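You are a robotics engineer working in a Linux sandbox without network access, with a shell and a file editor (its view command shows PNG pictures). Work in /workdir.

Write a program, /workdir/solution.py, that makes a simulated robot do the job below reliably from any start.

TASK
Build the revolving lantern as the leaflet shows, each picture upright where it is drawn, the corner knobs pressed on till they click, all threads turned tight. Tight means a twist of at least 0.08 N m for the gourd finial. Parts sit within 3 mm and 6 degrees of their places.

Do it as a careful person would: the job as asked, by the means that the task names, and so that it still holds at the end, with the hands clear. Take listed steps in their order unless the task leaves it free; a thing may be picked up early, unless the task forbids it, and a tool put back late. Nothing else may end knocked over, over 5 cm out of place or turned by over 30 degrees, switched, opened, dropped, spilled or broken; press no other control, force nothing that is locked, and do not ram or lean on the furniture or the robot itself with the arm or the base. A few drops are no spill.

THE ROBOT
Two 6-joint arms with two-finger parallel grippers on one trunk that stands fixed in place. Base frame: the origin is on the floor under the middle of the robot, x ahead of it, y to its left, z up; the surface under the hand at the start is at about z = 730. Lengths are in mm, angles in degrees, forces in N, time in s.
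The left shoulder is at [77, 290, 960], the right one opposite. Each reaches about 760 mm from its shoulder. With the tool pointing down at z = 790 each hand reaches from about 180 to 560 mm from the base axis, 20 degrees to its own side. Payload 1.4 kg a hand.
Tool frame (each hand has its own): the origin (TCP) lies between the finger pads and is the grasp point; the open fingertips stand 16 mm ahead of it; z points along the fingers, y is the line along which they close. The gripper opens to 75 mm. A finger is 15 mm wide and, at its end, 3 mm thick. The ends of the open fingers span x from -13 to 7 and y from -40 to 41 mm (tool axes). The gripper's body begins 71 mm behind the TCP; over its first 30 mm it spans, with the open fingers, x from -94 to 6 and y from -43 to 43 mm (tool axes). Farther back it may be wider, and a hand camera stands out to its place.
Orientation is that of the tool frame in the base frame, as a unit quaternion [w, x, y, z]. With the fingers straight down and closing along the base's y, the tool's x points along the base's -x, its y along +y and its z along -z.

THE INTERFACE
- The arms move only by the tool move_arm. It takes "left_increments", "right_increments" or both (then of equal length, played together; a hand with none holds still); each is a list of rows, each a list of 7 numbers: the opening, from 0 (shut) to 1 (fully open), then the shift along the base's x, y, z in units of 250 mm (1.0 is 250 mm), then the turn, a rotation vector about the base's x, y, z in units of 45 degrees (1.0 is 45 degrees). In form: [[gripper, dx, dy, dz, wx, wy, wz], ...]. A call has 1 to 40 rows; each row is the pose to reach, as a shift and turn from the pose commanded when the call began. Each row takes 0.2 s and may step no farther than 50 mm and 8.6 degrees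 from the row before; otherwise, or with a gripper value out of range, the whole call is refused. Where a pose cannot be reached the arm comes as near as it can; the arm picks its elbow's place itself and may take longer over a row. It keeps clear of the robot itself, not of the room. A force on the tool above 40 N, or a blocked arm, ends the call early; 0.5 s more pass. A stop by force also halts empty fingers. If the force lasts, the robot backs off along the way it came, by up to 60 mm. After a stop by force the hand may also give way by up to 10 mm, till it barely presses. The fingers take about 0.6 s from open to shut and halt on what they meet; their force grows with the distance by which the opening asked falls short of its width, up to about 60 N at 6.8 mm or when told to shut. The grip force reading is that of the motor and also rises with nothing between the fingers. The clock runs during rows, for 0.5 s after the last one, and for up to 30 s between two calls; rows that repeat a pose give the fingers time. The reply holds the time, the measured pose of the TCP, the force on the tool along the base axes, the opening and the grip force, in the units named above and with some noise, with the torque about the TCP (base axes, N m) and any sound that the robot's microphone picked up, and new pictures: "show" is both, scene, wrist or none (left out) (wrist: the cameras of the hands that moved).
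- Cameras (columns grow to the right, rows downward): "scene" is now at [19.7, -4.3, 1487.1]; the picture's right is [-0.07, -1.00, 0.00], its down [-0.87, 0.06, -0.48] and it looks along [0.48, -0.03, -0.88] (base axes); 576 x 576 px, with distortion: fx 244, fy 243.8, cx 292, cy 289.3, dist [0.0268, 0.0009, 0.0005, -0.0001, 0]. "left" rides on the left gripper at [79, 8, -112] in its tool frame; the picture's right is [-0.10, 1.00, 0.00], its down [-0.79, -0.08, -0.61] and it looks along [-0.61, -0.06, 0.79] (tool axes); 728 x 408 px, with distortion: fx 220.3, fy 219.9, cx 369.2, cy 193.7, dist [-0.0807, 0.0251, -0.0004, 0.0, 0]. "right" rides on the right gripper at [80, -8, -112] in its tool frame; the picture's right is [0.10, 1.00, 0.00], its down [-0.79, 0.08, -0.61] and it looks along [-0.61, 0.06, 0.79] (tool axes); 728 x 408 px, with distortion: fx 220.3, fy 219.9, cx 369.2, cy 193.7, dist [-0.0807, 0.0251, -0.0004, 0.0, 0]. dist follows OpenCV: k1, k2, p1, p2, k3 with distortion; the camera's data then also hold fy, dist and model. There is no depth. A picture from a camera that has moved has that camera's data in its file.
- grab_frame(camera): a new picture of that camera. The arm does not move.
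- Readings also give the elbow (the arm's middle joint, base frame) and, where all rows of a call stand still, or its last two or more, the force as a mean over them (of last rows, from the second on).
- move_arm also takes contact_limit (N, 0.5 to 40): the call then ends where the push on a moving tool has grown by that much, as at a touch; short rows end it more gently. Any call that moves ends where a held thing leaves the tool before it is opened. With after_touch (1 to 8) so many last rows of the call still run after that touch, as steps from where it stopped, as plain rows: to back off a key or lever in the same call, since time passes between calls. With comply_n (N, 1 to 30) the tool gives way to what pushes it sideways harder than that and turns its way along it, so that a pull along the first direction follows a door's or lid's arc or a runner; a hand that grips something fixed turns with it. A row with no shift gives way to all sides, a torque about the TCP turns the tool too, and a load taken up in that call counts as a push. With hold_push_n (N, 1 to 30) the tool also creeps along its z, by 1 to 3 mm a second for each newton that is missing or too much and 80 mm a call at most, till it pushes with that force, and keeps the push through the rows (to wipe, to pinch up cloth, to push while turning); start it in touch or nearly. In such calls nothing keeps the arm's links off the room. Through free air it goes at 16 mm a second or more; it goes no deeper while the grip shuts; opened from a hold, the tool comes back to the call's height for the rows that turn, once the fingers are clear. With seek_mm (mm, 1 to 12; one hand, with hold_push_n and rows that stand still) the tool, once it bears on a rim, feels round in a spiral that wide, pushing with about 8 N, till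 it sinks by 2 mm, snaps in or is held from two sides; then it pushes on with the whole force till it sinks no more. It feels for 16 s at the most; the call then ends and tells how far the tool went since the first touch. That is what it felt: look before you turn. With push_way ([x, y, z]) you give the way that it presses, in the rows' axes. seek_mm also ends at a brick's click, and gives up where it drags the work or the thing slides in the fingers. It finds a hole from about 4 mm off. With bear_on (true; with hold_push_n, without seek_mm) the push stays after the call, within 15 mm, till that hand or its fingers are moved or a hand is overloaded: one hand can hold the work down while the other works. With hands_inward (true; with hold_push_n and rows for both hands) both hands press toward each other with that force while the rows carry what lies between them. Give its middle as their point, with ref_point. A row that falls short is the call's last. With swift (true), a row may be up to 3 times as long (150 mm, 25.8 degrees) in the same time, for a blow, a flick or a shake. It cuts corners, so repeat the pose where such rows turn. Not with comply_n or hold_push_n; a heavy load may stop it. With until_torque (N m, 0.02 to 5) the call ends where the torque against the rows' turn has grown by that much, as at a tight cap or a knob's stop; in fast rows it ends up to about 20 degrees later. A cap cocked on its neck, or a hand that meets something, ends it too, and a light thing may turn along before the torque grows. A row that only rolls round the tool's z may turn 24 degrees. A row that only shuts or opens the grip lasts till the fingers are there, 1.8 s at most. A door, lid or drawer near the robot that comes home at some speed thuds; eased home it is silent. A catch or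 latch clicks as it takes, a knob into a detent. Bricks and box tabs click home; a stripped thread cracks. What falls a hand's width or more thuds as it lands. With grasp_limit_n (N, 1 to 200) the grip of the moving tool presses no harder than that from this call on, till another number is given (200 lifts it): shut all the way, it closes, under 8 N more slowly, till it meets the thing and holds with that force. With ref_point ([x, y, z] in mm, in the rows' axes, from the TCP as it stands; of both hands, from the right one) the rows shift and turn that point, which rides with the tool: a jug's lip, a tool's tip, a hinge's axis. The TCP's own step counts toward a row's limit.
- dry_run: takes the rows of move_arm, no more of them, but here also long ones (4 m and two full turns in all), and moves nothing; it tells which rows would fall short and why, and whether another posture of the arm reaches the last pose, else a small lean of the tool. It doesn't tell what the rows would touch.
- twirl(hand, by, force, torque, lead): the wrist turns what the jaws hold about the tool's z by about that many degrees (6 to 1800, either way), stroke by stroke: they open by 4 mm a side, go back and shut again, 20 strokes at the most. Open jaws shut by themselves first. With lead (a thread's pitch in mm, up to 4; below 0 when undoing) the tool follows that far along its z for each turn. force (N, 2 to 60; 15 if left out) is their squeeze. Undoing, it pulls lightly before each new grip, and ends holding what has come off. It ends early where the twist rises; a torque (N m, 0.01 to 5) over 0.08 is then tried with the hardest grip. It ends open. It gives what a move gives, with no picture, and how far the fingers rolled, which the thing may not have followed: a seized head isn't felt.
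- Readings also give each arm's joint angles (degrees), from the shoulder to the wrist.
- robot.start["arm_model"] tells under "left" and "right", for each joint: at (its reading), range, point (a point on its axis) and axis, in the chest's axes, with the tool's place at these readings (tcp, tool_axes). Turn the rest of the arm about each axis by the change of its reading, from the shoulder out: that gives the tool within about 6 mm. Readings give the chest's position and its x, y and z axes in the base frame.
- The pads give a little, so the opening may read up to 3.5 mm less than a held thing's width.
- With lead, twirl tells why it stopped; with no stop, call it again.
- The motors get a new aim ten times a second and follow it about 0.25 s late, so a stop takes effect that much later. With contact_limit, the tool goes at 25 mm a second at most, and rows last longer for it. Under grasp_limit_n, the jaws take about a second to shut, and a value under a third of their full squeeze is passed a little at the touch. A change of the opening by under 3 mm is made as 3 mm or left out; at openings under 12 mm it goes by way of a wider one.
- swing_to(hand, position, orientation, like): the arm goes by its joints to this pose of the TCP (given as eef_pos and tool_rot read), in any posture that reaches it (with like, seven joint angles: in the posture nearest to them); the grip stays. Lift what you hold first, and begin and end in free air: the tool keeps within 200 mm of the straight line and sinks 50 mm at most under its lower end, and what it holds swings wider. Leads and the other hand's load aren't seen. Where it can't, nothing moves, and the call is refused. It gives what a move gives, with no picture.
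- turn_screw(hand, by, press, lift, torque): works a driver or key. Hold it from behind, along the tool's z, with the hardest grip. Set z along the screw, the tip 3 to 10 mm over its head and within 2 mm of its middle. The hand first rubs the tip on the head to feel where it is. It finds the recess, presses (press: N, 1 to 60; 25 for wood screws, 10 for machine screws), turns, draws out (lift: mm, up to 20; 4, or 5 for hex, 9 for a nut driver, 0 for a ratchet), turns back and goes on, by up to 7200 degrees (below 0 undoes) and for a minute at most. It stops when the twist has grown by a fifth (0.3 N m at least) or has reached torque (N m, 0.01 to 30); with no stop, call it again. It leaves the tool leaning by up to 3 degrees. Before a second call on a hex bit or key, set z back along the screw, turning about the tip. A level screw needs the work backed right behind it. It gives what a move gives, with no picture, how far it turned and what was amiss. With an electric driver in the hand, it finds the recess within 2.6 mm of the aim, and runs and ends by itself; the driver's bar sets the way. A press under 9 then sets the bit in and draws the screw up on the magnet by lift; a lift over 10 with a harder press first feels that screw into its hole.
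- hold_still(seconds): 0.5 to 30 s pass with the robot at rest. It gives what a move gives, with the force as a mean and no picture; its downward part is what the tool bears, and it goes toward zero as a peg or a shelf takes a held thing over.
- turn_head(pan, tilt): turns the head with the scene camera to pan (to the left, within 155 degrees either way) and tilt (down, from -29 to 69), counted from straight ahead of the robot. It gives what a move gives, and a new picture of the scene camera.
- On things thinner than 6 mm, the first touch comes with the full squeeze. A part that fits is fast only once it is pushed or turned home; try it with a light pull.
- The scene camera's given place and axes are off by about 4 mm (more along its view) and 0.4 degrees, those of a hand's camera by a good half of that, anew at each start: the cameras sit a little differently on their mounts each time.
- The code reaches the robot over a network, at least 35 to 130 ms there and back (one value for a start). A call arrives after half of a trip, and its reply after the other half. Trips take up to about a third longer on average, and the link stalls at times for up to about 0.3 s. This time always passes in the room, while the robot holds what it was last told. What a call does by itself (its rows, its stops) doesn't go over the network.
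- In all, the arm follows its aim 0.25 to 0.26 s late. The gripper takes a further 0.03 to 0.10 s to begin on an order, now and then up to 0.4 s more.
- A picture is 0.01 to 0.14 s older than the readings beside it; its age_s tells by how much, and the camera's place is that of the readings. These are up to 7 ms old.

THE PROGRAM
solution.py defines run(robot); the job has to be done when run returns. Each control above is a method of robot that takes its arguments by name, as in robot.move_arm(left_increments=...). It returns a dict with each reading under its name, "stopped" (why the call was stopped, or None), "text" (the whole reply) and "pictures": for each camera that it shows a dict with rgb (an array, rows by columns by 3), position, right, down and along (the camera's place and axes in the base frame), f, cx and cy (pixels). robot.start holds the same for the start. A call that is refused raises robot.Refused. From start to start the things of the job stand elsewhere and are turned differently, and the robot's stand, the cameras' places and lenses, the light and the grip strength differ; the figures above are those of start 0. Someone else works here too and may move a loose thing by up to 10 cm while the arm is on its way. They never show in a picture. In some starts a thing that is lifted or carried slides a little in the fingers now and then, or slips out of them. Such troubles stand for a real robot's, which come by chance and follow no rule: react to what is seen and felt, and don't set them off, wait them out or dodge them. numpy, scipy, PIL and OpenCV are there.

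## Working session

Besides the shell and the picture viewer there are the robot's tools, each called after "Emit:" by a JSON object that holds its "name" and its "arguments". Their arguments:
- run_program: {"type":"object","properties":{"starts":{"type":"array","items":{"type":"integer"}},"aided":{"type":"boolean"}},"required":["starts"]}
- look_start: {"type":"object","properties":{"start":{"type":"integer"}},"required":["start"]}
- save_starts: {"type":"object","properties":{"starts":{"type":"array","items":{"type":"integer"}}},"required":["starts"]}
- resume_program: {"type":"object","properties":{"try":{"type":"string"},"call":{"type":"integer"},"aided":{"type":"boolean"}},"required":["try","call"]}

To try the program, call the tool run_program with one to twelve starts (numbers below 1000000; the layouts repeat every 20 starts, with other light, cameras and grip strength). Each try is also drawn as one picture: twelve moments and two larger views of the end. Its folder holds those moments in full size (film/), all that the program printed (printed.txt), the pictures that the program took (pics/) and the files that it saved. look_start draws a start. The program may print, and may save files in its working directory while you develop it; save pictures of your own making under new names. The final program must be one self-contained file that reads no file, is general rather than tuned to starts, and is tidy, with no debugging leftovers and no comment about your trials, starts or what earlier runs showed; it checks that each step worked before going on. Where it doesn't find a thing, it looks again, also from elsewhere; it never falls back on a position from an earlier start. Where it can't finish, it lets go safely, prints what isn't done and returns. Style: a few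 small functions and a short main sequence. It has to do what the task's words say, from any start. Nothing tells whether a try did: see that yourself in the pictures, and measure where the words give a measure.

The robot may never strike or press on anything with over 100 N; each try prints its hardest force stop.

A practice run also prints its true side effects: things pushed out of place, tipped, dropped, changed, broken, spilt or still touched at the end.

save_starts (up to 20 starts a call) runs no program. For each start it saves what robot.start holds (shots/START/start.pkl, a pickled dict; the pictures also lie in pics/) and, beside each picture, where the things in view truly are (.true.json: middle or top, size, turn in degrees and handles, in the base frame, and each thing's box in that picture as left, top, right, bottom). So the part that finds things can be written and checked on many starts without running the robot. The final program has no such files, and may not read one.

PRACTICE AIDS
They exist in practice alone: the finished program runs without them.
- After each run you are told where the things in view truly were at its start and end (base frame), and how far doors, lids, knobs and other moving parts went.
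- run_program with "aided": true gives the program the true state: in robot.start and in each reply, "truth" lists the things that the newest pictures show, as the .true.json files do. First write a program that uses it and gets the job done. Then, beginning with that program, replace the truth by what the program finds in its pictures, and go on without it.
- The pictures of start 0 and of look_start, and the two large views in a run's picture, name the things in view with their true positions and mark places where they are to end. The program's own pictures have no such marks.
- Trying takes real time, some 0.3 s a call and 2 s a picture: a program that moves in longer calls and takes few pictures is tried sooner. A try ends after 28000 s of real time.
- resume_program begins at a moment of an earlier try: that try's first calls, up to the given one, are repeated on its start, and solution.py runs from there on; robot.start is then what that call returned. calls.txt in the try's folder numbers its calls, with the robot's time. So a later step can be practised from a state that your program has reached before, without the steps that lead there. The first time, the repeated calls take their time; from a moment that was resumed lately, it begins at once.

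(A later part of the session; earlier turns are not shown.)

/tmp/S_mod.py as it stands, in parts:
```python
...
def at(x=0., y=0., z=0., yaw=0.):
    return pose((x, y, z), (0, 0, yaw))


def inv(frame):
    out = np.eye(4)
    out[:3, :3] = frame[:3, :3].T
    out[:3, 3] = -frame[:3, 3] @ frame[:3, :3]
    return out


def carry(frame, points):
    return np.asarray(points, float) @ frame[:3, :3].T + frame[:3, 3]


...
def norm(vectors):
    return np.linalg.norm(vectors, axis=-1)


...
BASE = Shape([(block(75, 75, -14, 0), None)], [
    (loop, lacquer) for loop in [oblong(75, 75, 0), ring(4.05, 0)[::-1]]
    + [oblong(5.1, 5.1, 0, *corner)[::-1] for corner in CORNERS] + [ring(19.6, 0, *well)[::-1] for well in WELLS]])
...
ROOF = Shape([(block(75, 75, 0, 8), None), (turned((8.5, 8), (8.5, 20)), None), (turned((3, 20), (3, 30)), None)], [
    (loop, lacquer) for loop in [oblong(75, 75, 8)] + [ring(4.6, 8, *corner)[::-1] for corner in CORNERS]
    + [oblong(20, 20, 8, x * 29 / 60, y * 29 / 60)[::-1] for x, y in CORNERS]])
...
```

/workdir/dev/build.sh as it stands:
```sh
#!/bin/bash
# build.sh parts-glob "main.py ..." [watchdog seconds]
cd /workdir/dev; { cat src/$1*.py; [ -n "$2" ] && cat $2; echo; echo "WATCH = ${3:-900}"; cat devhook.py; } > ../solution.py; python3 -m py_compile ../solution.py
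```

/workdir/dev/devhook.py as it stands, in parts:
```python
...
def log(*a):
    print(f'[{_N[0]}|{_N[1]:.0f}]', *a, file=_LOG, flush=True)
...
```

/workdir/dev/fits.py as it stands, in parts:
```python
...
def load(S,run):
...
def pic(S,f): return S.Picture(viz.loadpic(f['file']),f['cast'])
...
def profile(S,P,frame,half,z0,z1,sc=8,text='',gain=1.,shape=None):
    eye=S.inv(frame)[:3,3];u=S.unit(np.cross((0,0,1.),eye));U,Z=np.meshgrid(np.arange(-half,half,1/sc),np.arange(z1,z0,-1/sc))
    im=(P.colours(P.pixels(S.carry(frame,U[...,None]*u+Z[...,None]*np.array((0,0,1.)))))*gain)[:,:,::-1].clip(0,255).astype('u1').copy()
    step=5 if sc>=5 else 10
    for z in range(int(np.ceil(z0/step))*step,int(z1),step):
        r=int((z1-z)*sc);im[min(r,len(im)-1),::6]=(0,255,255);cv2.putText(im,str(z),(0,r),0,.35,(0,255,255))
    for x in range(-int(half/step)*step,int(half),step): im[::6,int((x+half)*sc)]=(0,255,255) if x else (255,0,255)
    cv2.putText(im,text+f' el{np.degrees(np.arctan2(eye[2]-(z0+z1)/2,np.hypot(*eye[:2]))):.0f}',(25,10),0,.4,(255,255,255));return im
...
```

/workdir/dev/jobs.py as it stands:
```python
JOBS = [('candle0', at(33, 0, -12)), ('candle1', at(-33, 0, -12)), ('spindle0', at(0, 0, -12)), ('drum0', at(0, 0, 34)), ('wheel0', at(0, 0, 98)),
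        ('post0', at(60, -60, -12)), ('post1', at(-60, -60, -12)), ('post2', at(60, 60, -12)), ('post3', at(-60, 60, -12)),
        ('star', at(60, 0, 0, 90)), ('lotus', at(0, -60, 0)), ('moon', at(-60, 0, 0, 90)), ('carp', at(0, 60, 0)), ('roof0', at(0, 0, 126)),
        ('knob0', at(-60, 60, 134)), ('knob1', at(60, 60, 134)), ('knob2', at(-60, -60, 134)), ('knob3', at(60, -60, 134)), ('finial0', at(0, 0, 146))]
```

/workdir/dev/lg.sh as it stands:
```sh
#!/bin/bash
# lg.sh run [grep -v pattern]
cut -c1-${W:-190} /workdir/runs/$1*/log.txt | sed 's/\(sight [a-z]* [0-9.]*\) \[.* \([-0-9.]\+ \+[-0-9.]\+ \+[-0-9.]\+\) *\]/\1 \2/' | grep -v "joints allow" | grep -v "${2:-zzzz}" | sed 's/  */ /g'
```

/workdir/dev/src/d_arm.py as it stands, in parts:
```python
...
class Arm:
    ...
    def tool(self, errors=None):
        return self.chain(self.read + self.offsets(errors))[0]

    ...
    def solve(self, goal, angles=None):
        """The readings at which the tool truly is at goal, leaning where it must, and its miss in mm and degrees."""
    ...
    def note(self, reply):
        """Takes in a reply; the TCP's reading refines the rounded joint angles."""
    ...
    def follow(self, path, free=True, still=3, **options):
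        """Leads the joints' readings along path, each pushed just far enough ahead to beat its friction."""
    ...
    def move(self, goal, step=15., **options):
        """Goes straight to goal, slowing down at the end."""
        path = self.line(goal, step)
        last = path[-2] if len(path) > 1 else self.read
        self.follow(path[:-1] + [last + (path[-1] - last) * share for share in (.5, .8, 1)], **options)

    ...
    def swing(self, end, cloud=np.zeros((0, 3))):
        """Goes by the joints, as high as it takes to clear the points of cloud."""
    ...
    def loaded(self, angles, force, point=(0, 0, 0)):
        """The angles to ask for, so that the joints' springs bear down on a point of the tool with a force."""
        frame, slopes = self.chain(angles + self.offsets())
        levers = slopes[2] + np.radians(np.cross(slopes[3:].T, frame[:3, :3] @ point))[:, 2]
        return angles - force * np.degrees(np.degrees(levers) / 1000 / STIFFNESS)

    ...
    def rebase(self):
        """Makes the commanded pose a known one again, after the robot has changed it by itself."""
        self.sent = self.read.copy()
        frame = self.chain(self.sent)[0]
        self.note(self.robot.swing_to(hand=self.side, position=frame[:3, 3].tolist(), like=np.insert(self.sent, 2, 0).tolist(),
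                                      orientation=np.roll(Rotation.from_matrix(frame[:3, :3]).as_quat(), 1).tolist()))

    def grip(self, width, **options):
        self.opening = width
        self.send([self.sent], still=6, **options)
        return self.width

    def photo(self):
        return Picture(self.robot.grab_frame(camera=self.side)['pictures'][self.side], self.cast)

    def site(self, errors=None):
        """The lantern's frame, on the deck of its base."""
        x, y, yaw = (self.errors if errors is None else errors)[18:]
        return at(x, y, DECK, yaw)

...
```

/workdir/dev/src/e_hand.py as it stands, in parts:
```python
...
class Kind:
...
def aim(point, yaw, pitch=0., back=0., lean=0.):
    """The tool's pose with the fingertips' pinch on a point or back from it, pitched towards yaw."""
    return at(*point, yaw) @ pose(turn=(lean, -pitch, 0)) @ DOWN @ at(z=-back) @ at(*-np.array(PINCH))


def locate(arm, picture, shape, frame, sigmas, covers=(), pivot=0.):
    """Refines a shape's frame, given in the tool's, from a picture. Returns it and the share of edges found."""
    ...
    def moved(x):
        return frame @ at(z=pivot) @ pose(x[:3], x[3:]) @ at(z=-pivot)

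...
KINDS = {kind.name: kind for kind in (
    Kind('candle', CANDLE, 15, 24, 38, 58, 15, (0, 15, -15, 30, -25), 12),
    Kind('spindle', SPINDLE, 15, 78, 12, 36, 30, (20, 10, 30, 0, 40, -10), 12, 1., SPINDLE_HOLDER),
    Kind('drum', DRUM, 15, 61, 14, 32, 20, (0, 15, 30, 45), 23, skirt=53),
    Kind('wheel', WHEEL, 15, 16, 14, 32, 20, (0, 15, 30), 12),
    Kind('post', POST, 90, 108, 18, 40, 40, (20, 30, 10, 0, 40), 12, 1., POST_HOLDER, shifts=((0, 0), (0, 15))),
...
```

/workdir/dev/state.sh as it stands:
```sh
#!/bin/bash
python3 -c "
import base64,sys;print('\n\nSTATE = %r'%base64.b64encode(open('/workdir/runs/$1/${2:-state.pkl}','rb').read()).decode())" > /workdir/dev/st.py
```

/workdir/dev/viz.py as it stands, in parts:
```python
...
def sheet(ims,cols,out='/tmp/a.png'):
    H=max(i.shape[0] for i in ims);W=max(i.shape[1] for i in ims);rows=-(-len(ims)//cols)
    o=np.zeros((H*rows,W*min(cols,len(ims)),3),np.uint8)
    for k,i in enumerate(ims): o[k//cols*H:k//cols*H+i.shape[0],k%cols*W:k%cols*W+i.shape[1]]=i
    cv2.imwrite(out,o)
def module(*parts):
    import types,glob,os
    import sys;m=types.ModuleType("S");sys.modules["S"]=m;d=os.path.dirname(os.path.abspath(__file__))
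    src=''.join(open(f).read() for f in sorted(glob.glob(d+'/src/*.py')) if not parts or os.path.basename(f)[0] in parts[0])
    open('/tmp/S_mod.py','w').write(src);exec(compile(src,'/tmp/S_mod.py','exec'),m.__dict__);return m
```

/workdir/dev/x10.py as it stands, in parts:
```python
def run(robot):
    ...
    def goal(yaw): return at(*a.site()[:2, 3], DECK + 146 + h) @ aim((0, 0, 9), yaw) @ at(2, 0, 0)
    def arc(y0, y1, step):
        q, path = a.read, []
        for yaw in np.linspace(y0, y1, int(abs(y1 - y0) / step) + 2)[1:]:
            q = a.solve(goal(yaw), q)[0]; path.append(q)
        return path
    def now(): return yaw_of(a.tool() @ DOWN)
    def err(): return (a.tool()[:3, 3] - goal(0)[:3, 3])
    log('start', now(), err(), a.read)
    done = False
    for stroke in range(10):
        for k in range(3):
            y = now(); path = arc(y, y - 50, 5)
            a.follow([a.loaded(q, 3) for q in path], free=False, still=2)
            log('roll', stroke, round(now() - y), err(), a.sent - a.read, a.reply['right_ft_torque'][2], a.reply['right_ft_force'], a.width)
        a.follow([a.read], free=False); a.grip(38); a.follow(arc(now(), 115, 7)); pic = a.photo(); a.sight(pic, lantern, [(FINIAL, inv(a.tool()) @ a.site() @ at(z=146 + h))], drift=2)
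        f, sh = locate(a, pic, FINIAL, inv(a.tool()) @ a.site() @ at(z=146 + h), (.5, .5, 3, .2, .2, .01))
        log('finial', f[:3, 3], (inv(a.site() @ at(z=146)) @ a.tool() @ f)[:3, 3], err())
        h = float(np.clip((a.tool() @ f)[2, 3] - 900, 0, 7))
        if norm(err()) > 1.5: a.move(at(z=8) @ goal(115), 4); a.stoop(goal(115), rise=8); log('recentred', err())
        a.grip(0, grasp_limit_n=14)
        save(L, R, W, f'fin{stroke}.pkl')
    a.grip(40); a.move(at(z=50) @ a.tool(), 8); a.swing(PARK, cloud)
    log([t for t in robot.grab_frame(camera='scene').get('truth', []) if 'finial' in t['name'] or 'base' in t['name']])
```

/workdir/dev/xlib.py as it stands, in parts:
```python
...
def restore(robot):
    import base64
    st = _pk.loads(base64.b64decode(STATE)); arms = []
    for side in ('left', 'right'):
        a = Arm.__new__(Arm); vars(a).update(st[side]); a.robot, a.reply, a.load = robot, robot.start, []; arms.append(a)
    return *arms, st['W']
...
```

Emit:
{"name": "resume_program", "arguments": {"try": "024_start0", "call": 415, "aided": true}}

```text
start 0: the program ran to its end; ended at 1296 s after 101 calls; force stops 0; side effects: none; picture: runs/025_start0/film.png
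truly, at the start (base frame, mm): lantern base middle [406.0, -85.0, 742.0], turned 6.0 degrees; bamboo post middle [246.0, 216.0, 816.0], turned -91.0 degrees; bamboo post middle [316.0, 215.0, 816.0], turned -91.0 degrees; bamboo post middle [386.0, 214.0, 816.0], turned -91.0 degrees; bamboo post middle [456.0, 213.0, 816.0], turned -91.0 degrees; red star panel middle [321.0, 325.0, 798.0], turned -91.0 degrees; yellow carp panel middle [460.0, 323.0, 798.0], turned -91.0 degrees; blue moon panel middle [251.0, 326.0, 798.0], turned -91.0 degrees; green lotus panel middle [390.0, 324.0, 798.0], turned -91.0 degrees; tin candle middle [260.0, -290.0, 749.0], turned -90.0 degrees; tin candle middle [260.0, -365.0, 749.0], turned -90.0 degrees; lantern spindle middle [260.0, -430.0, 797.0], turned -90.0 degrees; paper shadow drum middle [470.0, -300.0, 768.0], turned -90.0 degrees; foil vane wheel middle [357.0, -300.0, 744.0], turned -90.0 degrees; lantern roof middle [433.0, -445.0, 751.0], turned -90.0 degrees; corner knob middle [245.0, 158.0, 747.0], turned -91.0 degrees
truly, at the end (base frame, mm): lantern base middle [344.0, -56.0, 742.0], turned 0.0 degrees; bamboo post middle [404.0, -116.0, 822.0], turned -90.0 degrees; bamboo post middle [284.0, -116.0, 822.0], turned -90.0 degrees; bamboo post middle [284.0, 4.0, 822.0], turned -180.0 degrees; red star panel middle [404.0, -56.0, 816.0], turned 89.0 degrees; blue moon panel middle [285.0, -56.0, 816.0], turned 90.0 degrees; green lotus panel middle [344.0, -116.0, 816.0], turned 180.0 degrees; paper shadow drum middle [345.0, -56.0, 820.0], turned -90.0 degrees; foil vane wheel middle [344.0, -56.0, 860.0], turned 30.0 degrees; lantern roof middle [344.0, -56.0, 895.0], turned -90.0 degrees; corner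 knob middle [284.0, 4.0, 900.0], turned -30.0 degrees; corner knob middle [405.0, 4.0, 900.0], turned -66.0 degrees; corner knob middle [284.0, -116.0, 900.0], turned 175.0 degrees; corner knob middle [404.0, -116.0, 900.0], turned -121.0 degrees; gourd finial middle [344.0, -56.0, 921.0], turned 72.0 degrees; lantern works tray middle [365.0, -390.0, 739.0], turned -90.0 degrees
```

```bash
cd /workdir/dev; W=320 ./lg.sh 025 "swing\|stoop\|at grip\|locate\|SAVED" | head -80
```

```text
[0|0] start 142.36794841555079 [ 0.78 -0.84 -2.14] [ 48.3 21.69 91.08 66.29 91.3 -93.7 ]
[1|1036] roll 0 -49 [-1.78 -1.03 -2.68] [-0.2 1.75 -1.14 -0.06 -0.08 0.95] 0.05 [-4.3, -4.8, -0.8] 24.0
[2|1039] roll 0 -50 [-0.76 -0.42 -3.19] [-0.43 1.39 -0.78 -0.38 0.38 0.69] 0.09 [-7.3, -4.3, -0.2] 24.0
[3|1042] roll 0 -50 [-0.6 0.03 -3.75] [-0.47 -0.79 0.49 -0.62 0.91 0.79] 0.08 [6.0, 4.5, 2.1] 24.0
[7|1051] sight right 0.95 341.92 -56.57 0.04
[7|1051] finial [-1.09 -0.84 16.27] [0.02 0.25 8.26] [-0.27 -1.12 0.23]
[9|1057] roll 1 -49 [-1.39 0.75 -1.02] [-0.25 1.73 -0.89 -0.2 0.13 1.03] 0.04 [-5.7, -5.5, 0.4] 24.0
[10|1060] roll 1 -50 [-0.79 -0.31 -1.44] [-0.43 -0.26 0.24 -0.74 0.75 0.79] 0.01 [6.1, 3.9, 4.0] 24.0
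[11|1064] roll 1 -50 [-0.58 -0.23 -1.93] [-0.43 -0.65 0.66 -0.55 1.11 0.72] 0.08 [3.4, 3.1, 1.7] 24.0
[16|1074] sight right 0.95 342.01 -56.92 -0.19
[16|1074] finial [-1.03 -0.64 16.84] [-0. 0.12 8.06] [-0.16 -1.1 -0.1 ]
[18|1081] roll 2 -49 [-1.31 0.31 -0.66] [-0.21 1.68 -0.76 -0.4 0.04 0.82] 0.08 [-5.2, -5.8, -0.5] 24.2
[19|1084] roll 2 -50 [-0.67 0.12 -0.96] [-0.45 -0.42 0.6 -1.1 0.77 0.71] 0.02 [5.4, 5.5, 3.5] 24.2
[20|1087] roll 2 -50 [ 0.21 0.46 -1.5 ] [-0.47 -0.8 0.99 -0.72 1.09 0.82] 0.06 [4.6, 3.6, 2.2] 24.2
[25|1098] sight right 0.92 341.95 -56.7 -0.69
[25|1098] finial [-1.66 0.22 17.13] [-0.01 0.11 7.88] [ 0.89 -1.35 0. ]
[27|1103] recentred [-0.5 1.04 -0.38]
[29|1110] roll 3 -49 [-1.74 1.08 -2. ] [-0.39 1.65 -0.78 -0.27 0.12 0.87] 0.05 [-5.4, -5.4, 0.6] 24.2
[30|1113] roll 3 -50 [-0.44 0.15 -2.69] [-0.49 -0.58 0.52 -0.84 0.77 0.89] 0.09 [3.5, 3.4, 1.6] 24.2
[31|1116] roll 3 -50 [-0.25 0.08 -3.03] [-0.46 -0.87 0.8 -0.52 0.99 0.94] 0.07 [5.0, 3.8, 2.5] 24.2
[36|1126] sight right 0.93 342.18 -56.56 -0.74
[36|1126] finial [-1. -0.61 17.46] [-0.01 -0.01 7.15] [-0.17 -1.16 -0.39]
[38|1133] roll 4 -49 [-1.75 0.77 -1.2 ] [-0.31 1.48 -0.6 -0.53 0.02 0.78] 0.06 [-5.6, -5.4, -0.3] 24.2
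[39|1136] roll 4 -49 [-1.51 -0.08 -1.66] [-0.54 -0.45 0.5 -1.11 0.77 0.96] 0.08 [4.6, 4.1, 3.2] 24.2
[40|1140] roll 4 -49 [-0.77 0.15 -2.26] [-0.53 -0.73 0.76 -0.6 1.08 1.09] 0.07 [3.7, 3.8, 3.1] 24.2
[45|1150] sight right 0.92 342.03 -56.6 -0.8
[45|1150] finial [-1.74 1.1 18.43] [0.1 0.16 6.31] [ 1.76 -0.99 -0.26]
[47|1155] recentred [-0.06 0.4 0.84]
[49|1161] roll 5 -49 [-1.63 0.46 -1.52] [-0.35 1.65 -0.66 -0.48 0.12 1.05] 0.08 [-5.0, -5.1, 1.5] 24.2
[50|1165] roll 5 -50 [-0.73 -0.35 -2.08] [-0.47 -0.67 0.67 -1.15 0.78 0.7 ] 0.06 [5.0, 4.5, 3.7] 24.2
[51|1168] roll 5 -50 [-0.88 -0.18 -2.39] [-0.5 -0.7 0.62 -0.54 1.11 0.79] 0.05 [4.7, 3.8, 2.2] 24.2
[56|1178] sight right 0.92 341.19 -56.78 -0.72
[56|1178] finial [-0.17 1.18 18.19] [0.03 0.04 6.3 ] [1.22 0.36 0.18]
[58|1185] roll 6 -49 [-1.93 1.03 -1.46] [-0.32 1.8 -1.06 -0.04 0.16 0.79] 0.1 [-5.2, -6.0, -0.5] 24.0
[59|1188] roll 6 -50 [-0.64 0.06 -1.51] [-0.46 -0.58 0.64 -0.97 0.82 0.7 ] 0.09 [4.4, 5.5, 3.6] 24.0
[60|1191] roll 6 -49 [-0.28 0.78 -2.31] [-0.57 -0.84 0.99 -0.62 1.13 1.01] 0.09 [3.8, 4.1, 3.6] 24.0
[65|1201] sight right 0.93 340.91 -56.32 -0.41
[65|1201] finial [-0.99 -0.28 18.41] [-0.04 -0.01 6.02] [ 0.17 -1.07 0.12]
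[67|1208] roll 7 -49 [-1.43 -0.31 -0.58] [-0.21 1.69 -0.73 -0.52 0.16 1.06] 0.12 [-5.8, -5.2, 0.7] 23.8
[68|1211] roll 7 -49 [-1.03 -0.18 -1. ] [-0.51 -0.26 0.35 -0.83 0.8 0.92] 0.09 [1.7, 2.1, 2.8] 23.8
[69|1214] roll 7 -49 [-0.45 0.36 -1.49] [-0.54 -0.8 1. -0.72 1.12 0.85] 0.06 [4.0, 4.7, 2.7] 23.8
[74|1225] sight right 0.9 340.86 -56.32 -0.37
[74|1225] finial [-1.39 0.33 19.2 ] [0.02 0.08 5.13] [ 0.92 -1.08 0.31]
[76|1230] recentred [0.39 0.12 0.33]
[78|1236] roll 8 -49 [-2.07 0.05 -2.74] [-0.26 1.63 -1.04 -0.2 0.25 0.84] 0.08 [-4.8, -5.1, -0.3] 23.8
[79|1240] roll 8 -50 [-1.21 -0.99 -3.08] [-0.39 -0.68 0.54 -1.08 1.01 0.86] 0.06 [5.4, 4.0, 3.3] 23.8
[80|1243] roll 8 -49 [-0.52 -0.15 -3.43] [-0.42 -0.9 0.77 -0.45 1.16 1.03] 0.09 [2.9, 2.7, 1.3] 23.8
[85|1253] sight right 0.92 340.79 -56.53 -0.48
[85|1253] finial [-1.84 0.04 17.1 ] [0.01 0.12 4.78] [ 0.83 -1.53 -1.25]
[87|1259] recentred [0.09 0.21 0.25]
[89|1265] roll 9 -49 [-2.32 0.82 -3.09] [-0.34 1.65 -1.04 -0.04 0.42 0.86] 0.04 [-4.5, -5.1, -0.5] 23.8
[90|1268] roll 9 -49 [-0.71 0.45 -3.27] [-0.46 -0.74 0.58 -0.77 0.99 0.97] 0.08 [3.2, 2.8, 2.8] 23.8
[91|1272] roll 9 -49 [-0.84 0.16 -3.98] [-0.54 -0.83 0.75 -0.43 1.1 0.88] 0.08 [3.0, 3.1, 1.4] 23.8
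[96|1282] sight right 0.93 340.78 -56.6 -0.42
[96|1282] finial [-0.74 -0.43 17.87] [0.04 0.07 4.29] [ 0.01 -0.68 -0.61]
[101|1296] [{'name': 'lantern base', 'centre': [344.0, -56.0, 742.0], 'size': [150.0, 150.0, 24.0], 'yaw': 0.0, 'tilt': 0, 'foot_top_z': [730.0, 754.0]}]
[101|1296] real 322.89529848098755 cpu 4.14756036
```

```bash
cd /workdir/dev; python3 - <<'E'
s=open('x10.py').read()
s=s.replace("h = 6.3","h = 4.2")
a=s.index("    for stroke in range(10):");b=s.index("        a.follow([a.read], free=False); a.grip(38)")
s=s[:a]+'''    for stroke in range(11):
        fine = stroke >= 6
        for k in range(8 if fine else 1):
            y = now(); path = arc(y, y - (22 if fine else 180), 4 if fine else 7)
            a.follow([a.loaded(q, 7 if fine else 3) for q in path], free=False, still=2)
            log('roll', stroke, round(now() - y), err(), (a.sent - a.read)[5:], a.reply['right_ft_torque'][2], a.reply['right_ft_force'], a.width)
            if a.reply['right_ft_torque'][2] > .17: done += 1
        if done > 5: break
'''+s[b:]
s=s.replace("arc(now(), 115, 7)","arc(now(), 130, 7)").replace("goal(115)","goal(130)").replace("if norm(err()) > 1.5","if norm(err()) > 2").replace("grasp_limit_n=14","grasp_limit_n=25 if stroke >= 5 else 14")
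s=s.replace("    a.grip(40); a.move(at(z=50) @ a.tool(), 8);","    a.follow([a.read], free=False); a.grip(40); a.move(at(z=50) @ a.tool(), 8);")
open('x10.py','w').write(s)
E
grep SAVED ../runs/025_start0/log.txt | tail -1; ./state.sh 025_start0 fin9.pkl; ./build.sh '[a-e]' "st.py xlib.py jobs.py x10.py" 900
```

```text
[97|1285] SAVED fin9.pkl 1285.1
```

Emit:
{"name": "resume_program", "arguments": {"try": "025_start0", "call": 512, "aided": true}}

```text
start 0: the program ran to its end; ended at 1456 s after 65 calls; force stops 0; side effects: none; picture: runs/026_start0/film.png
truly, at the start (base frame, mm): lantern base middle [406.0, -85.0, 742.0], turned 6.0 degrees; bamboo post middle [246.0, 216.0, 816.0], turned -91.0 degrees; bamboo post middle [316.0, 215.0, 816.0], turned -91.0 degrees; bamboo post middle [386.0, 214.0, 816.0], turned -91.0 degrees; bamboo post middle [456.0, 213.0, 816.0], turned -91.0 degrees; red star panel middle [321.0, 325.0, 798.0], turned -91.0 degrees; yellow carp panel middle [460.0, 323.0, 798.0], turned -91.0 degrees; blue moon panel middle [251.0, 326.0, 798.0], turned -91.0 degrees; green lotus panel middle [390.0, 324.0, 798.0], turned -91.0 degrees; tin candle middle [260.0, -290.0, 749.0], turned -90.0 degrees; tin candle middle [260.0, -365.0, 749.0], turned -90.0 degrees; lantern spindle middle [260.0, -430.0, 797.0], turned -90.0 degrees; paper shadow drum middle [470.0, -300.0, 768.0], turned -90.0 degrees; foil vane wheel middle [357.0, -300.0, 744.0], turned -90.0 degrees; lantern roof middle [433.0, -445.0, 751.0], turned -90.0 degrees; corner knob middle [245.0, 158.0, 747.0], turned -91.0 degrees
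truly, at the end (base frame, mm): lantern base middle [344.0, -56.0, 742.0], turned 0.0 degrees; bamboo post middle [404.0, -117.0, 822.0], turned -90.0 degrees; bamboo post middle [284.0, -116.0, 822.0], turned -90.0 degrees; bamboo post middle [285.0, 4.0, 822.0], turned -180.0 degrees; red star panel middle [404.0, -57.0, 816.0], turned 89.0 degrees; blue moon panel middle [284.0, -56.0, 816.0], turned 89.0 degrees; green lotus panel middle [344.0, -116.0, 816.0], turned 179.0 degrees; paper shadow drum middle [345.0, -56.0, 820.0], turned -90.0 degrees; foil vane wheel middle [344.0, -56.0, 860.0], turned 30.0 degrees; lantern roof middle [344.0, -56.0, 895.0], turned -91.0 degrees; corner knob middle [285.0, 4.0, 900.0], turned -30.0 degrees; corner knob middle [405.0, 3.0, 900.0], turned -66.0 degrees; corner knob middle [284.0, -116.0, 900.0], turned 175.0 degrees; corner knob middle [404.0, -117.0, 900.0], turned -121.0 degrees; gourd finial middle [344.0, -56.0, 919.0], turned 112.0 degrees; lantern works tray middle [365.0, -390.0, 739.0], turned -90.0 degrees
```

```bash
cd /workdir/dev; W=320 ./lg.sh 026 "swing\|stoop\|at grip\|locate\|SAVED" | head -80
```

```text
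[0|0] start 114.93822689283667 [ 0.14 -0.28 0.07] [ 47.94 25.8 84.87 67.97 90.69 -66.8 ]
[2|1292] roll 0 -179 [-1.93 2.1 -1.77] [0.9] 0.09 [5.5, 3.9, 2.4] 24.0
[7|1304] sight right 0.91 340.8 -56.51 -0.45
[7|1304] finial [-1.29 -0.49 17.95] [-0.02 0.02 4.1 ] [ 0.4 -1.29 -0.15]
[10|1314] roll 1 -179 [-1.48 0.86 -2.58] [1.] 0.08 [4.0, 3.5, 2.9] 24.5
[15|1325] sight right 0.94 340.73 -56.18 -0.36
[15|1325] finial [-1.75 0.49 18.89] [0.06 0.04 3.35] [ 1.53 -0.97 0.14]
[17|1331] recentred [ 0.2 -0.18 -0.27]
[20|1341] roll 2 -179 [-1.22 0.36 -2.98] [0.78] 0.05 [4.9, 3.6, 4.0] 24.2
[25|1352] sight right 0.93 340.75 -56.55 -0.58
[25|1352] finial [-1. -0.75 17.27] [ 0.03 -0.01 2.96] [ 0.14 -1.22 -1.12]
[28|1363] roll 3 -178 [-1.91 0.93 -2.17] [1.65] 0.21 [4.7, 4.0, 3.0] 24.2
[33|1374] sight right 0.93 341.19 -56.74 -0.82
[33|1374] finial [-1.76 -0.16 17.82] [ 0.08 -0.03 2.76] [ 1.07 -1.42 -0.38]
[36|1384] roll 4 -178 [-2.03 0.55 -4.48] [1.67] 0.18 [5.2, 3.8, 2.0] 24.5
[41|1395] sight right 0.94 341.26 -56.9 -1.04
[41|1395] finial [-2. -0.1 18.14] [0.07 0.02 2.83] [ 1.26 -1.58 0.22]
[43|1401] recentred [ 0.4 -0.47 0.03]
[46|1411] roll 5 -178 [-1.72 0.17 -4.93] [1.62] 0.19 [4.9, 3.8, 0.8] 24.5
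[51|1422] sight right 0.92 341.3 -56.82 -1.
[51|1422] finial [-0.6 0.07 18.27] [ 0.04 -0.04 2.54] [ 0.43 -0.49 -0.03]
[53|1428] roll 6 -19 [-1.95 1.57 -2.37] [2.25] 0.34 [-4.0, -4.5, 4.0] 23.8
[54|1430] roll 6 -21 [-0.36 -0.31 -3.95] [1.54] 0.21 [-5.5, -4.6, 2.6] 24.0
[55|1433] roll 6 -20 [-0.1 -0.04 -5.12] [1.8] 0.3 [-5.1, -5.4, 3.0] 23.5
[56|1435] roll 6 -20 [-0.57 -0.86 -6.09] [1.73] 0.19 [-4.2, -4.1, 2.2] 24.0
[57|1437] roll 6 -20 [ 1.31 0.05 -5.9 ] [2.49] 0.37 [4.1, 4.0, 4.1] 24.0
[58|1439] roll 6 -21 [ 0.43 -0.36 -7.14] [1.09] 0.17 [4.4, 4.8, 5.6] 23.8
[59|1442] roll 6 -20 [-0.08 -0.96 -7.96] [1.93] 0.27 [4.4, 4.3, 4.9] 24.0
[60|1444] roll 6 -20 [ 0.01 -1.61 -8.7 ] [1.77] 0.29 [4.5, 2.9, 4.0] 23.8
[65|1456] [{'name': 'lantern base', 'centre': [344.0, -56.0, 742.0], 'size': [150.0, 150.0, 24.0], 'yaw': 0.0, 'tilt': 0, 'foot_top_z': [730.0, 754.0]}]
[65|1456] real 191.83479356765747 cpu 3.186456087
```

```bash
cd /workdir/dev; cat > x11.py <<'E'
def run(robot):
    L, R, W = restore(robot); lantern = BASE
    for name, seat in JOBS:
        k = name[:-1] if name[-1].isdigit() else name; kind = KINDS[k]
        lantern = lantern + kind.shape.moved(seat, k in ('post', 'roof') or kind.aside > 0)
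    a = R; a.note(robot.start); a.rebase(); a.opening = 75; cloud = carry(R.site(), lantern.cloud)
    for yaw, pitch, up in ((60, 45, 165), (60, 55, 185)):
        R.swing(R.solve(aim(R.site()[:3, 3] + (0, 0, up), yaw, pitch, 25))[0], cloud); p = R.photo()
        locate(R, p, ROOF, inv(R.tool()) @ R.site() @ at(z=126), (3, 3, 3, 1, 1, 1))
E
./build.sh '[a-e]' "st.py xlib.py jobs.py x11.py" 900
```

```text
(no output)
```

Emit:
{"name": "resume_program", "arguments": {"try": "026_start0", "call": 577}}

```text
start 0: the program ran to its end; ended at 1465 s after 5 calls; force stops 0; side effects: none; picture: runs/027_start0/film.png
truly, at the start (base frame, mm): lantern base middle [406.0, -85.0, 742.0], turned 6.0 degrees; bamboo post middle [246.0, 216.0, 816.0], turned -91.0 degrees; bamboo post middle [316.0, 215.0, 816.0], turned -91.0 degrees; bamboo post middle [386.0, 214.0, 816.0], turned -91.0 degrees; bamboo post middle [456.0, 213.0, 816.0], turned -91.0 degrees; red star panel middle [321.0, 325.0, 798.0], turned -91.0 degrees; yellow carp panel middle [460.0, 323.0, 798.0], turned -91.0 degrees; blue moon panel middle [251.0, 326.0, 798.0], turned -91.0 degrees; green lotus panel middle [390.0, 324.0, 798.0], turned -91.0 degrees; tin candle middle [260.0, -290.0, 749.0], turned -90.0 degrees; tin candle middle [260.0, -365.0, 749.0], turned -90.0 degrees; lantern spindle middle [260.0, -430.0, 797.0], turned -90.0 degrees; paper shadow drum middle [470.0, -300.0, 768.0], turned -90.0 degrees; foil vane wheel middle [357.0, -300.0, 744.0], turned -90.0 degrees; lantern roof middle [433.0, -445.0, 751.0], turned -90.0 degrees; corner knob middle [245.0, 158.0, 747.0], turned -91.0 degrees
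truly, at the end (base frame, mm): lantern base middle [344.0, -56.0, 742.0], turned 0.0 degrees; bamboo post middle [404.0, -117.0, 822.0], turned -90.0 degrees; bamboo post middle [284.0, -116.0, 822.0], turned -90.0 degrees; bamboo post middle [405.0, 3.0, 822.0], turned -90.0 degrees; bamboo post middle [285.0, 4.0, 822.0], turned -180.0 degrees; red star panel middle [404.0, -57.0, 816.0], turned 89.0 degrees; yellow carp panel middle [345.0, 4.0, 816.0], turned 179.0 degrees; blue moon panel middle [284.0, -56.0, 816.0], turned 89.0 degrees; green lotus panel middle [344.0, -116.0, 816.0], turned 179.0 degrees; paper shadow drum middle [345.0, -56.0, 820.0], turned -90.0 degrees; foil vane wheel middle [344.0, -56.0, 860.0], turned 30.0 degrees; lantern roof middle [344.0, -56.0, 895.0], turned -91.0 degrees; corner knob middle [285.0, 4.0, 900.0], turned -30.0 degrees; corner knob middle [405.0, 3.0, 900.0], turned -66.0 degrees; corner knob middle [284.0, -116.0, 900.0], turned 175.0 degrees; corner knob middle [404.0, -117.0, 900.0], turned -121.0 degrees
```

```bash
cd /workdir/dev; ./lg.sh 027 | head; cat > t13.py <<'E'
import fits,viz,numpy as np
S=viz.module('abcde');F=fits.load(S,'027');ims=[]
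for f in F:
    P=fits.pic(S,f)
    ims.append(fits.profile(S,P,f['post'],22,0,62,sc=9,text=str(f['call']),gain=1.3))
viz.sheet(ims,3)
E
python3 t13.py
```

```text
[1|1456] swing right 22 25 991 23
[3|1462] locate 0.66 [ 0.55 -0.87 -0.97 0.09 0.23 -0.89]
[3|1462] swing right 22 24 0 4
[5|1465] locate 0.72 [ 0.86 -1.18 -0.56 0.14 0.14 -1.04]
[5|1465] real 5.514177560806274 cpu 0.848863057
```

View /tmp/a.png

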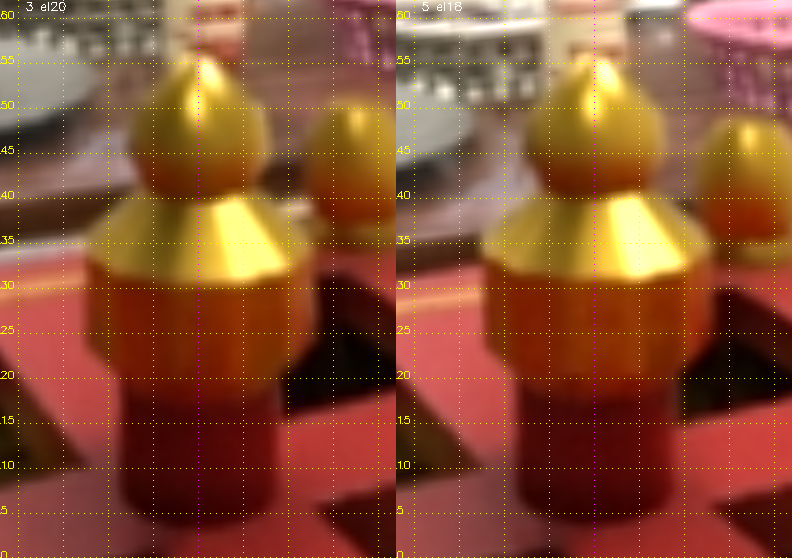

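```bash
cd /workdir/dev; python3 - <<'E'
import cv2,numpy as np
ims=[cv2.resize(cv2.imread(f)[170:370,110:510],None,fx=3.5,fy=3.5,interpolation=cv2.INTER_CUBIC) for f in ('../runs/008_start0/pics/005_scene.png','../runs/008_start1/pics/005_scene.png')]
cv2.imwrite('/tmp/a.png',np.vstack(ims))
ims=[cv2.imread(f'../shots/{i}/pics/000_scene.png')[150:400,90:490] for i in range(20)]
cv2.imwrite('/tmp/b.png',np.vstack([np.hstack(ims[i:i+4]) for i in range(0,20,4)]))
E
```

```text
(no output)
```

View /tmp/a.png

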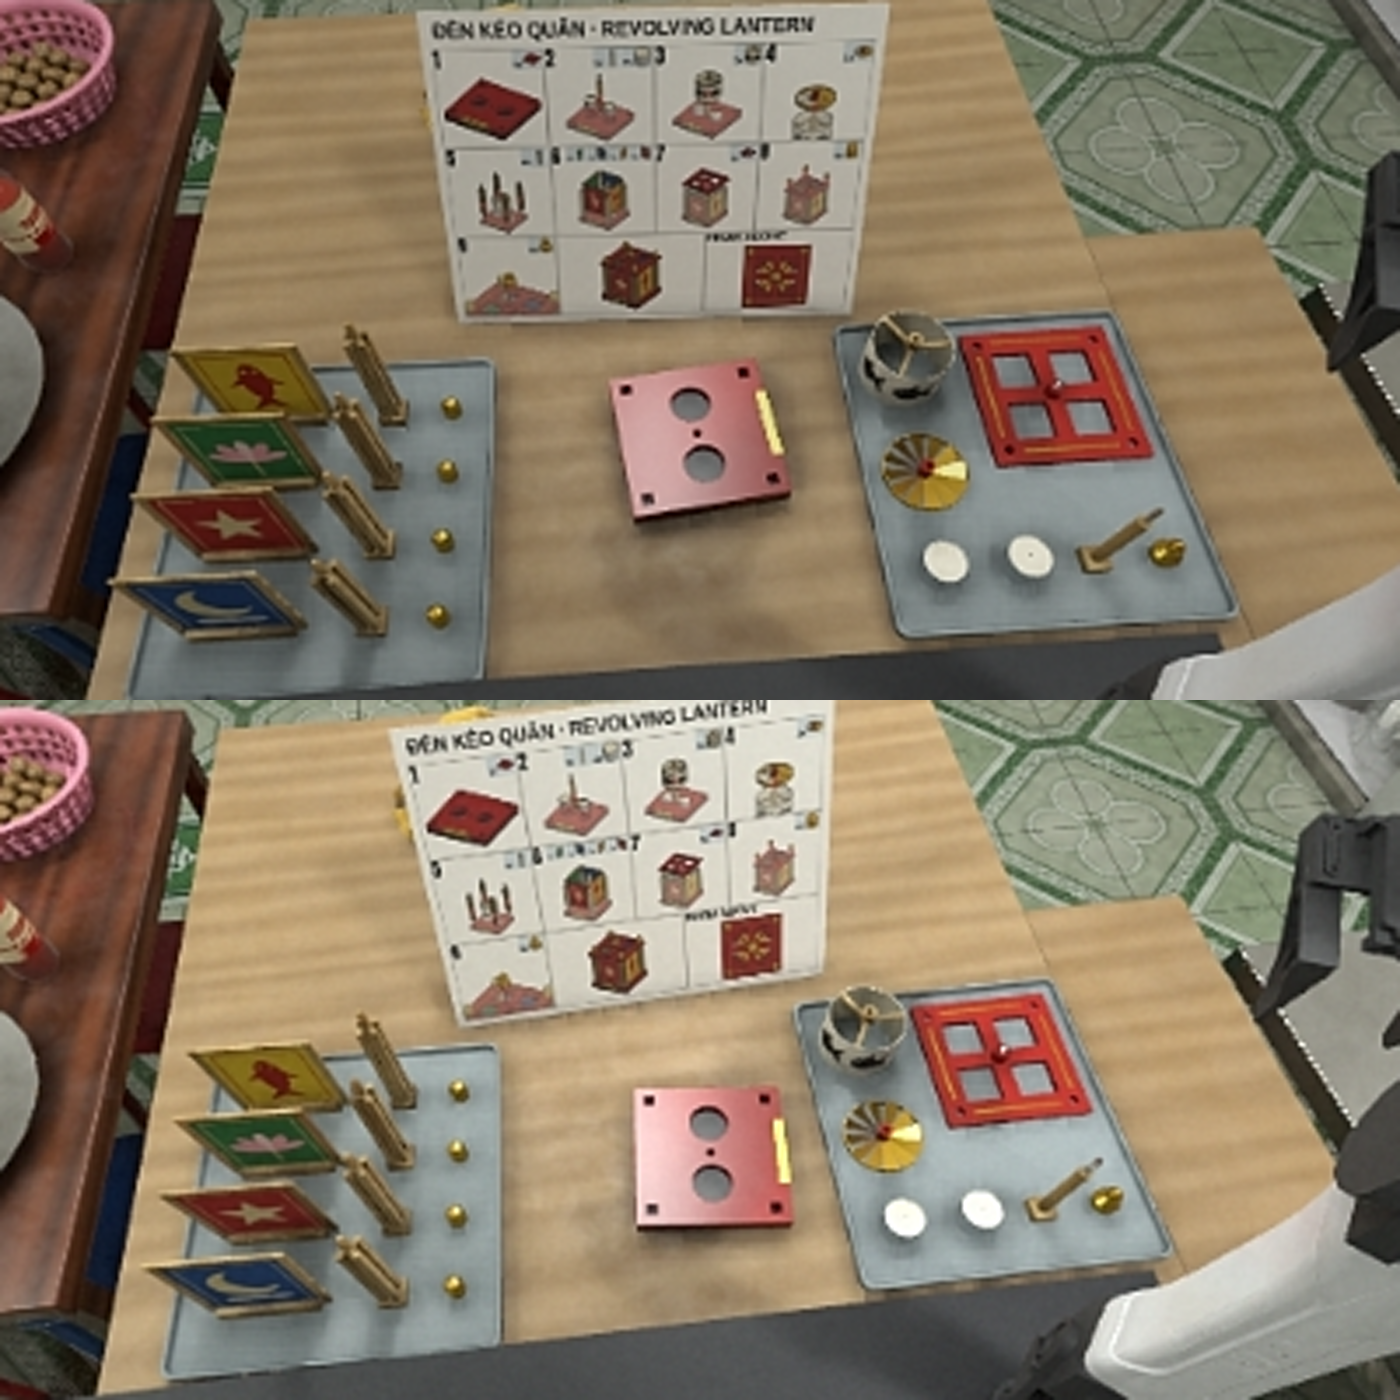

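View /tmp/b.png

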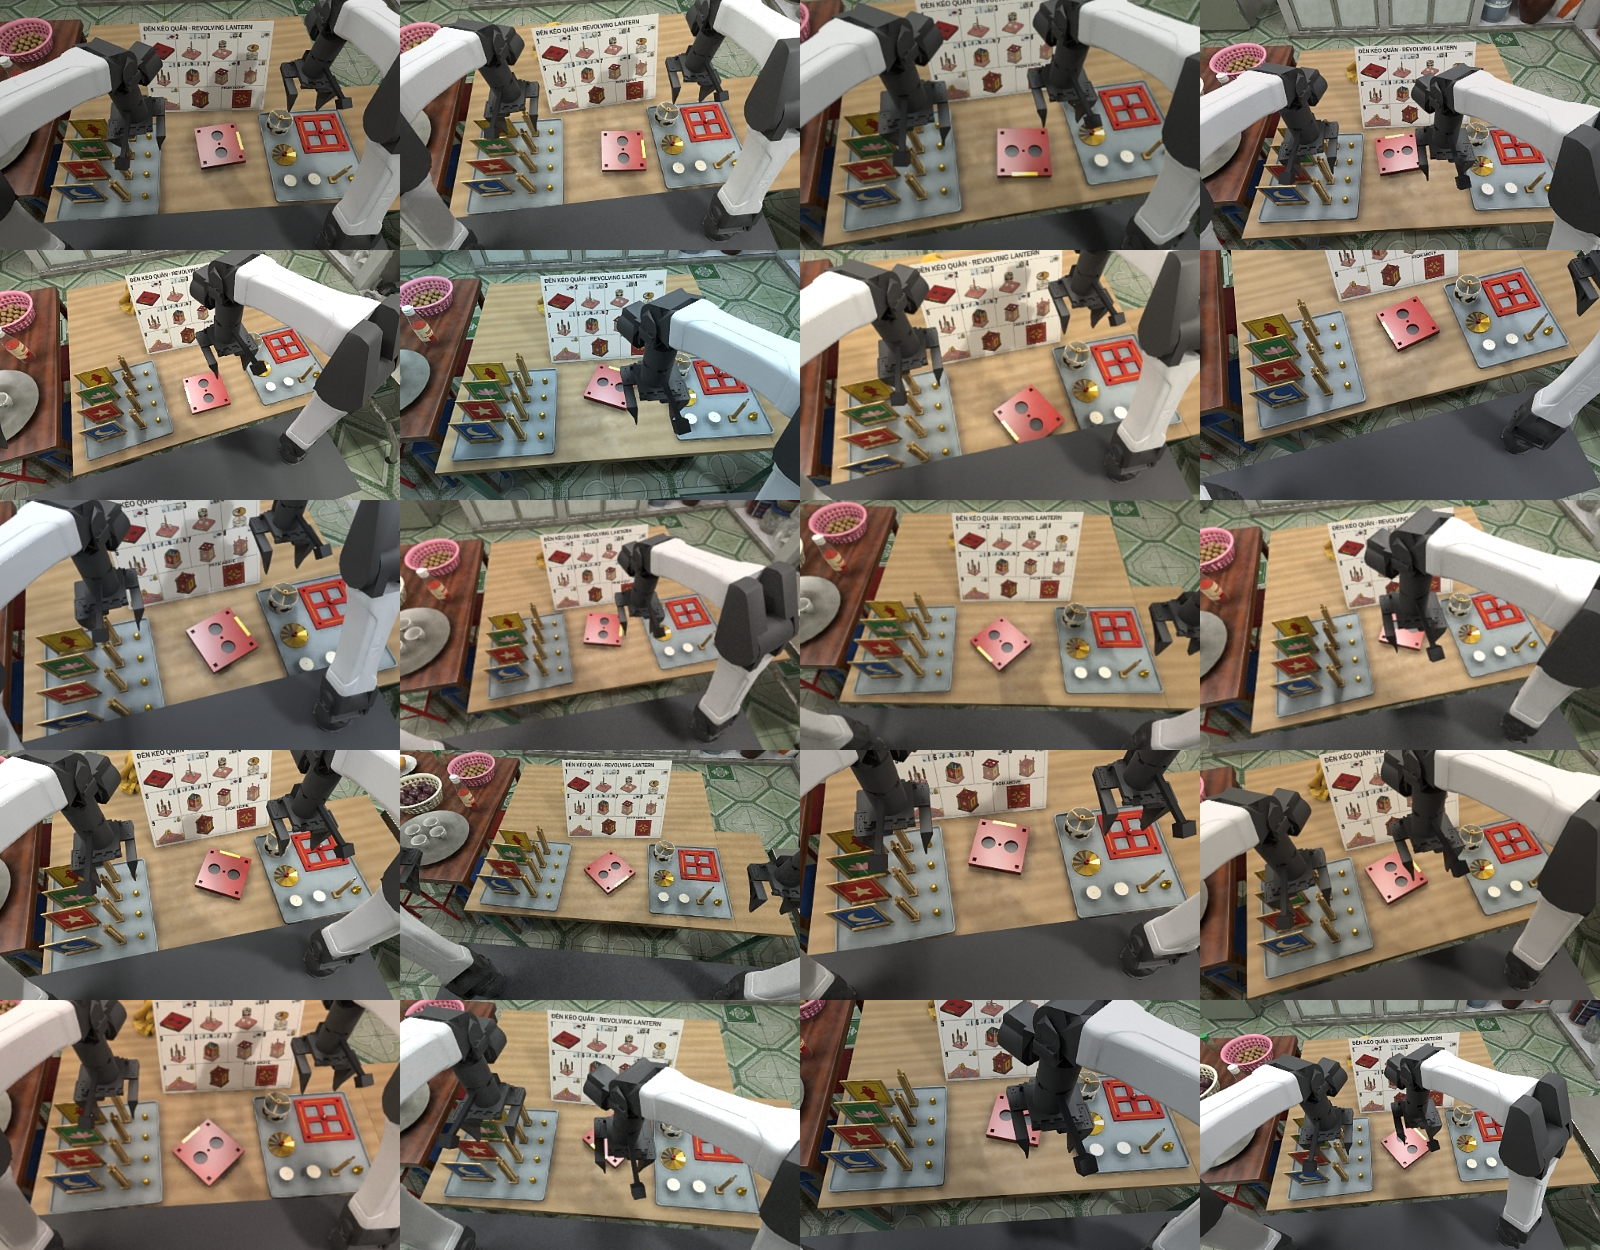

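```bash
cd /workdir/dev; cat fake.py | head -50; python3 - <<'E'
import json,glob,pickle
print(glob.glob('../shots/3/pics/*'))
t=json.load(open('../shots/4/pics/000_scene.true.json'));print(type(t)); t=t if isinstance(t,list) else t.get('truth',t)
for x in (t if isinstance(t,list) else t['things'])[:30]: print(str(x)[:230])
E
```

```text
"""kinematics-only run of a built solution: fake.py start [grep]"""
import sys,types,pickle,json,numpy as np,os,time
def load(start=0,path='/workdir/solution.py'):
    src=open(path).read().split('# ================= development hooks')[0]
    m=types.ModuleType('S');sys.modules['S']=m;m._pk=pickle;m._FITS=[];m._N=[0,0];m.LOG=[];m.ROWS=[0]
    np.set_printoptions(precision=1,suppress=True,linewidth=200)
    m.log=lambda *a:m.LOG.append(' '.join(map(str,a)))
    open('/tmp/S_fake.py','w').write(src);exec(compile(src,'/tmp/S_fake.py','exec'),m.__dict__)
    st=pickle.load(open(f'/workdir/shots/{start}/start.pkl','rb'))
    def follow(s,path,free=True,still=3,**k): s.read=s.sent=np.array(path[-1]);m.ROWS[0]+=len(path)+still+2.5
    def grip(s,w,**k): s.opening=s.width=w or 15;m.ROWS[0]+=9;return s.width
    m.Arm.follow=follow;m.Arm.send=follow;m.Arm.grip=grip;m.Arm.photo=lambda s:m.Picture(st['pictures'][s.side])
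    m.find=lambda pic,shape,place,spread,covers=(),**k:(np.zeros(len(spread)),spread,1.)
    class R:
        start=st
        class Refused(Exception): pass
    return m,R()
if __name__=='__main__':
    os.chdir('/tmp');m,r=load(int(sys.argv[1]));t=time.time()
    try: m.run(r)
    finally: print('\n'.join(l for l in m.LOG if not l.startswith(('locate','sight','at grip','gripped','shown'))));print('cpu',time.time()-t,'sim',m.ROWS[0]*.2)
['../shots/3/pics/000_scene.png', '../shots/3/pics/000_left.json', '../shots/3/pics/000_left.png', '../shots/3/pics/000_scene.json', '../shots/3/pics/000_scene.true.json', '../shots/3/pics/000_right.true.json', '../shots/3/pics/000_right.png', '../shots/3/pics/000_left.true.json', '../shots/3/pics/000_right.json']
<class 'dict'>
{'name': 'lantern base', 'centre': [370.0, -149.0, 742.0], 'size': [150.0, 150.0, 24.0], 'yaw': 179.0, 'tilt': 0, 'foot_top_z': [730.0, 754.0], 'box': [273, 271, 321, 315]}
{'name': 'bamboo post', 'centre': [308.0, 108.0, 816.0], 'size': [18.0, 18.0, 160.0], 'yaw': -88.0, 'tilt': 0, 'foot_top_z': [736.0, 896.0], 'box': [219, 309, 235, 328]}
{'name': 'bamboo post', 'centre': [378.0, 111.0, 816.0], 'size': [18.0, 18.0, 160.0], 'yaw': -88.0, 'tilt': 0, 'foot_top_z': [736.0, 896.0], 'box': [215, 289, 231, 310]}
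{'name': 'bamboo post', 'centre': [448.0, 113.0, 816.0], 'size': [18.0, 18.0, 160.0], 'yaw': -88.0, 'tilt': 0, 'foot_top_z': [736.0, 896.0], 'box': [211, 271, 227, 294]}
{'name': 'bamboo post', 'centre': [518.0, 115.0, 816.0], 'size': [18.0, 18.0, 160.0], 'yaw': -88.0, 'tilt': 0, 'foot_top_z': [736.0, 896.0], 'box': [208, 254, 224, 279]}
{'name': 'red star panel', 'centre': [372.0, 221.0, 798.0], 'size': [109.0, 3.0, 124.0], 'yaw': -88.0, 'tilt': 2, 'foot_top_z': [736.0, 860.0], 'box': [166, 300, 214, 323]}
{'name': 'yellow carp panel', 'centre': [512.0, 225.0, 798.0], 'size': [109.0, 3.0, 124.0], 'yaw': -88.0, 'tilt': 2, 'foot_top_z': [736.0, 860.0], 'box': [163, 266, 208, 288]}
{'name': 'blue moon panel', 'centre': [302.0, 218.0, 798.0], 'size': [109.0, 3.0, 124.0], 'yaw': -88.0, 'tilt': 2, 'foot_top_z': [736.0, 860.0], 'box': [168, 321, 218, 342]}
{'name': 'green lotus panel', 'centre': [442.0, 223.0, 798.0], 'size': [109.0, 3.0, 124.0], 'yaw': -88.0, 'tilt': 2, 'foot_top_z': [736.0, 860.0], 'box': [165, 282, 211, 307]}
{'name': 'tin candle', 'centre': [310.0, -390.0, 749.0], 'size': [38.0, 38.0, 26.0], 'yaw': -90.0, 'tilt': 0, 'foot_top_z': [736.0, 762.0], 'box': [354, 282, 366, 293]}
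{'name': 'tin candle', 'centre': [310.0, -465.0, 749.0], 'size': [38.0, 38.0, 26.0], 'yaw': -90.0, 'tilt': 0, 'foot_top_z': [736.0, 762.0], 'box': [372, 277, 383, 289]}
{'name': 'lantern spindle', 'centre': [310.0, -530.0, 797.0], 'size': [12.0, 12.0, 122.0], 'yaw': -90.0, 'tilt': 0, 'foot_top_z': [736.0, 858.0], 'box': [391, 263, 406, 280]}
{'name': 'paper shadow drum', 'centre': [520.0, -400.0, 768.0], 'size': [81.0, 81.0, 64.0], 'yaw': -90.0, 'tilt': 0, 'foot_top_z': [736.0, 800.0], 'box': [339, 232, 353, 253]}
{'name': 'foil vane wheel', 'centre': [407.0, -400.0, 744.0], 'size': [80.0, 80.0, 17.0], 'yaw': -90.0, 'tilt': 0, 'foot_top_z': [736.0, 753.0], 'box': [347, 260, 361, 277]}
{'name': 'lantern roof', 'centre': [483.0, -545.0, 751.0], 'size': [150.0, 150.0, 30.0], 'yaw': -90.0, 'tilt': 0, 'foot_top_z': [736.0, 766.0], 'box': [351, 229, 399, 264]}
{'name': 'corner knob', 'centre': [310.0, 50.0, 747.0], 'size': [18.0, 18.0, 23.0], 'yaw': -88.0, 'tilt': 0, 'foot_top_z': [736.0, 759.0], 'box': [245, 317, 251, 324]}
```

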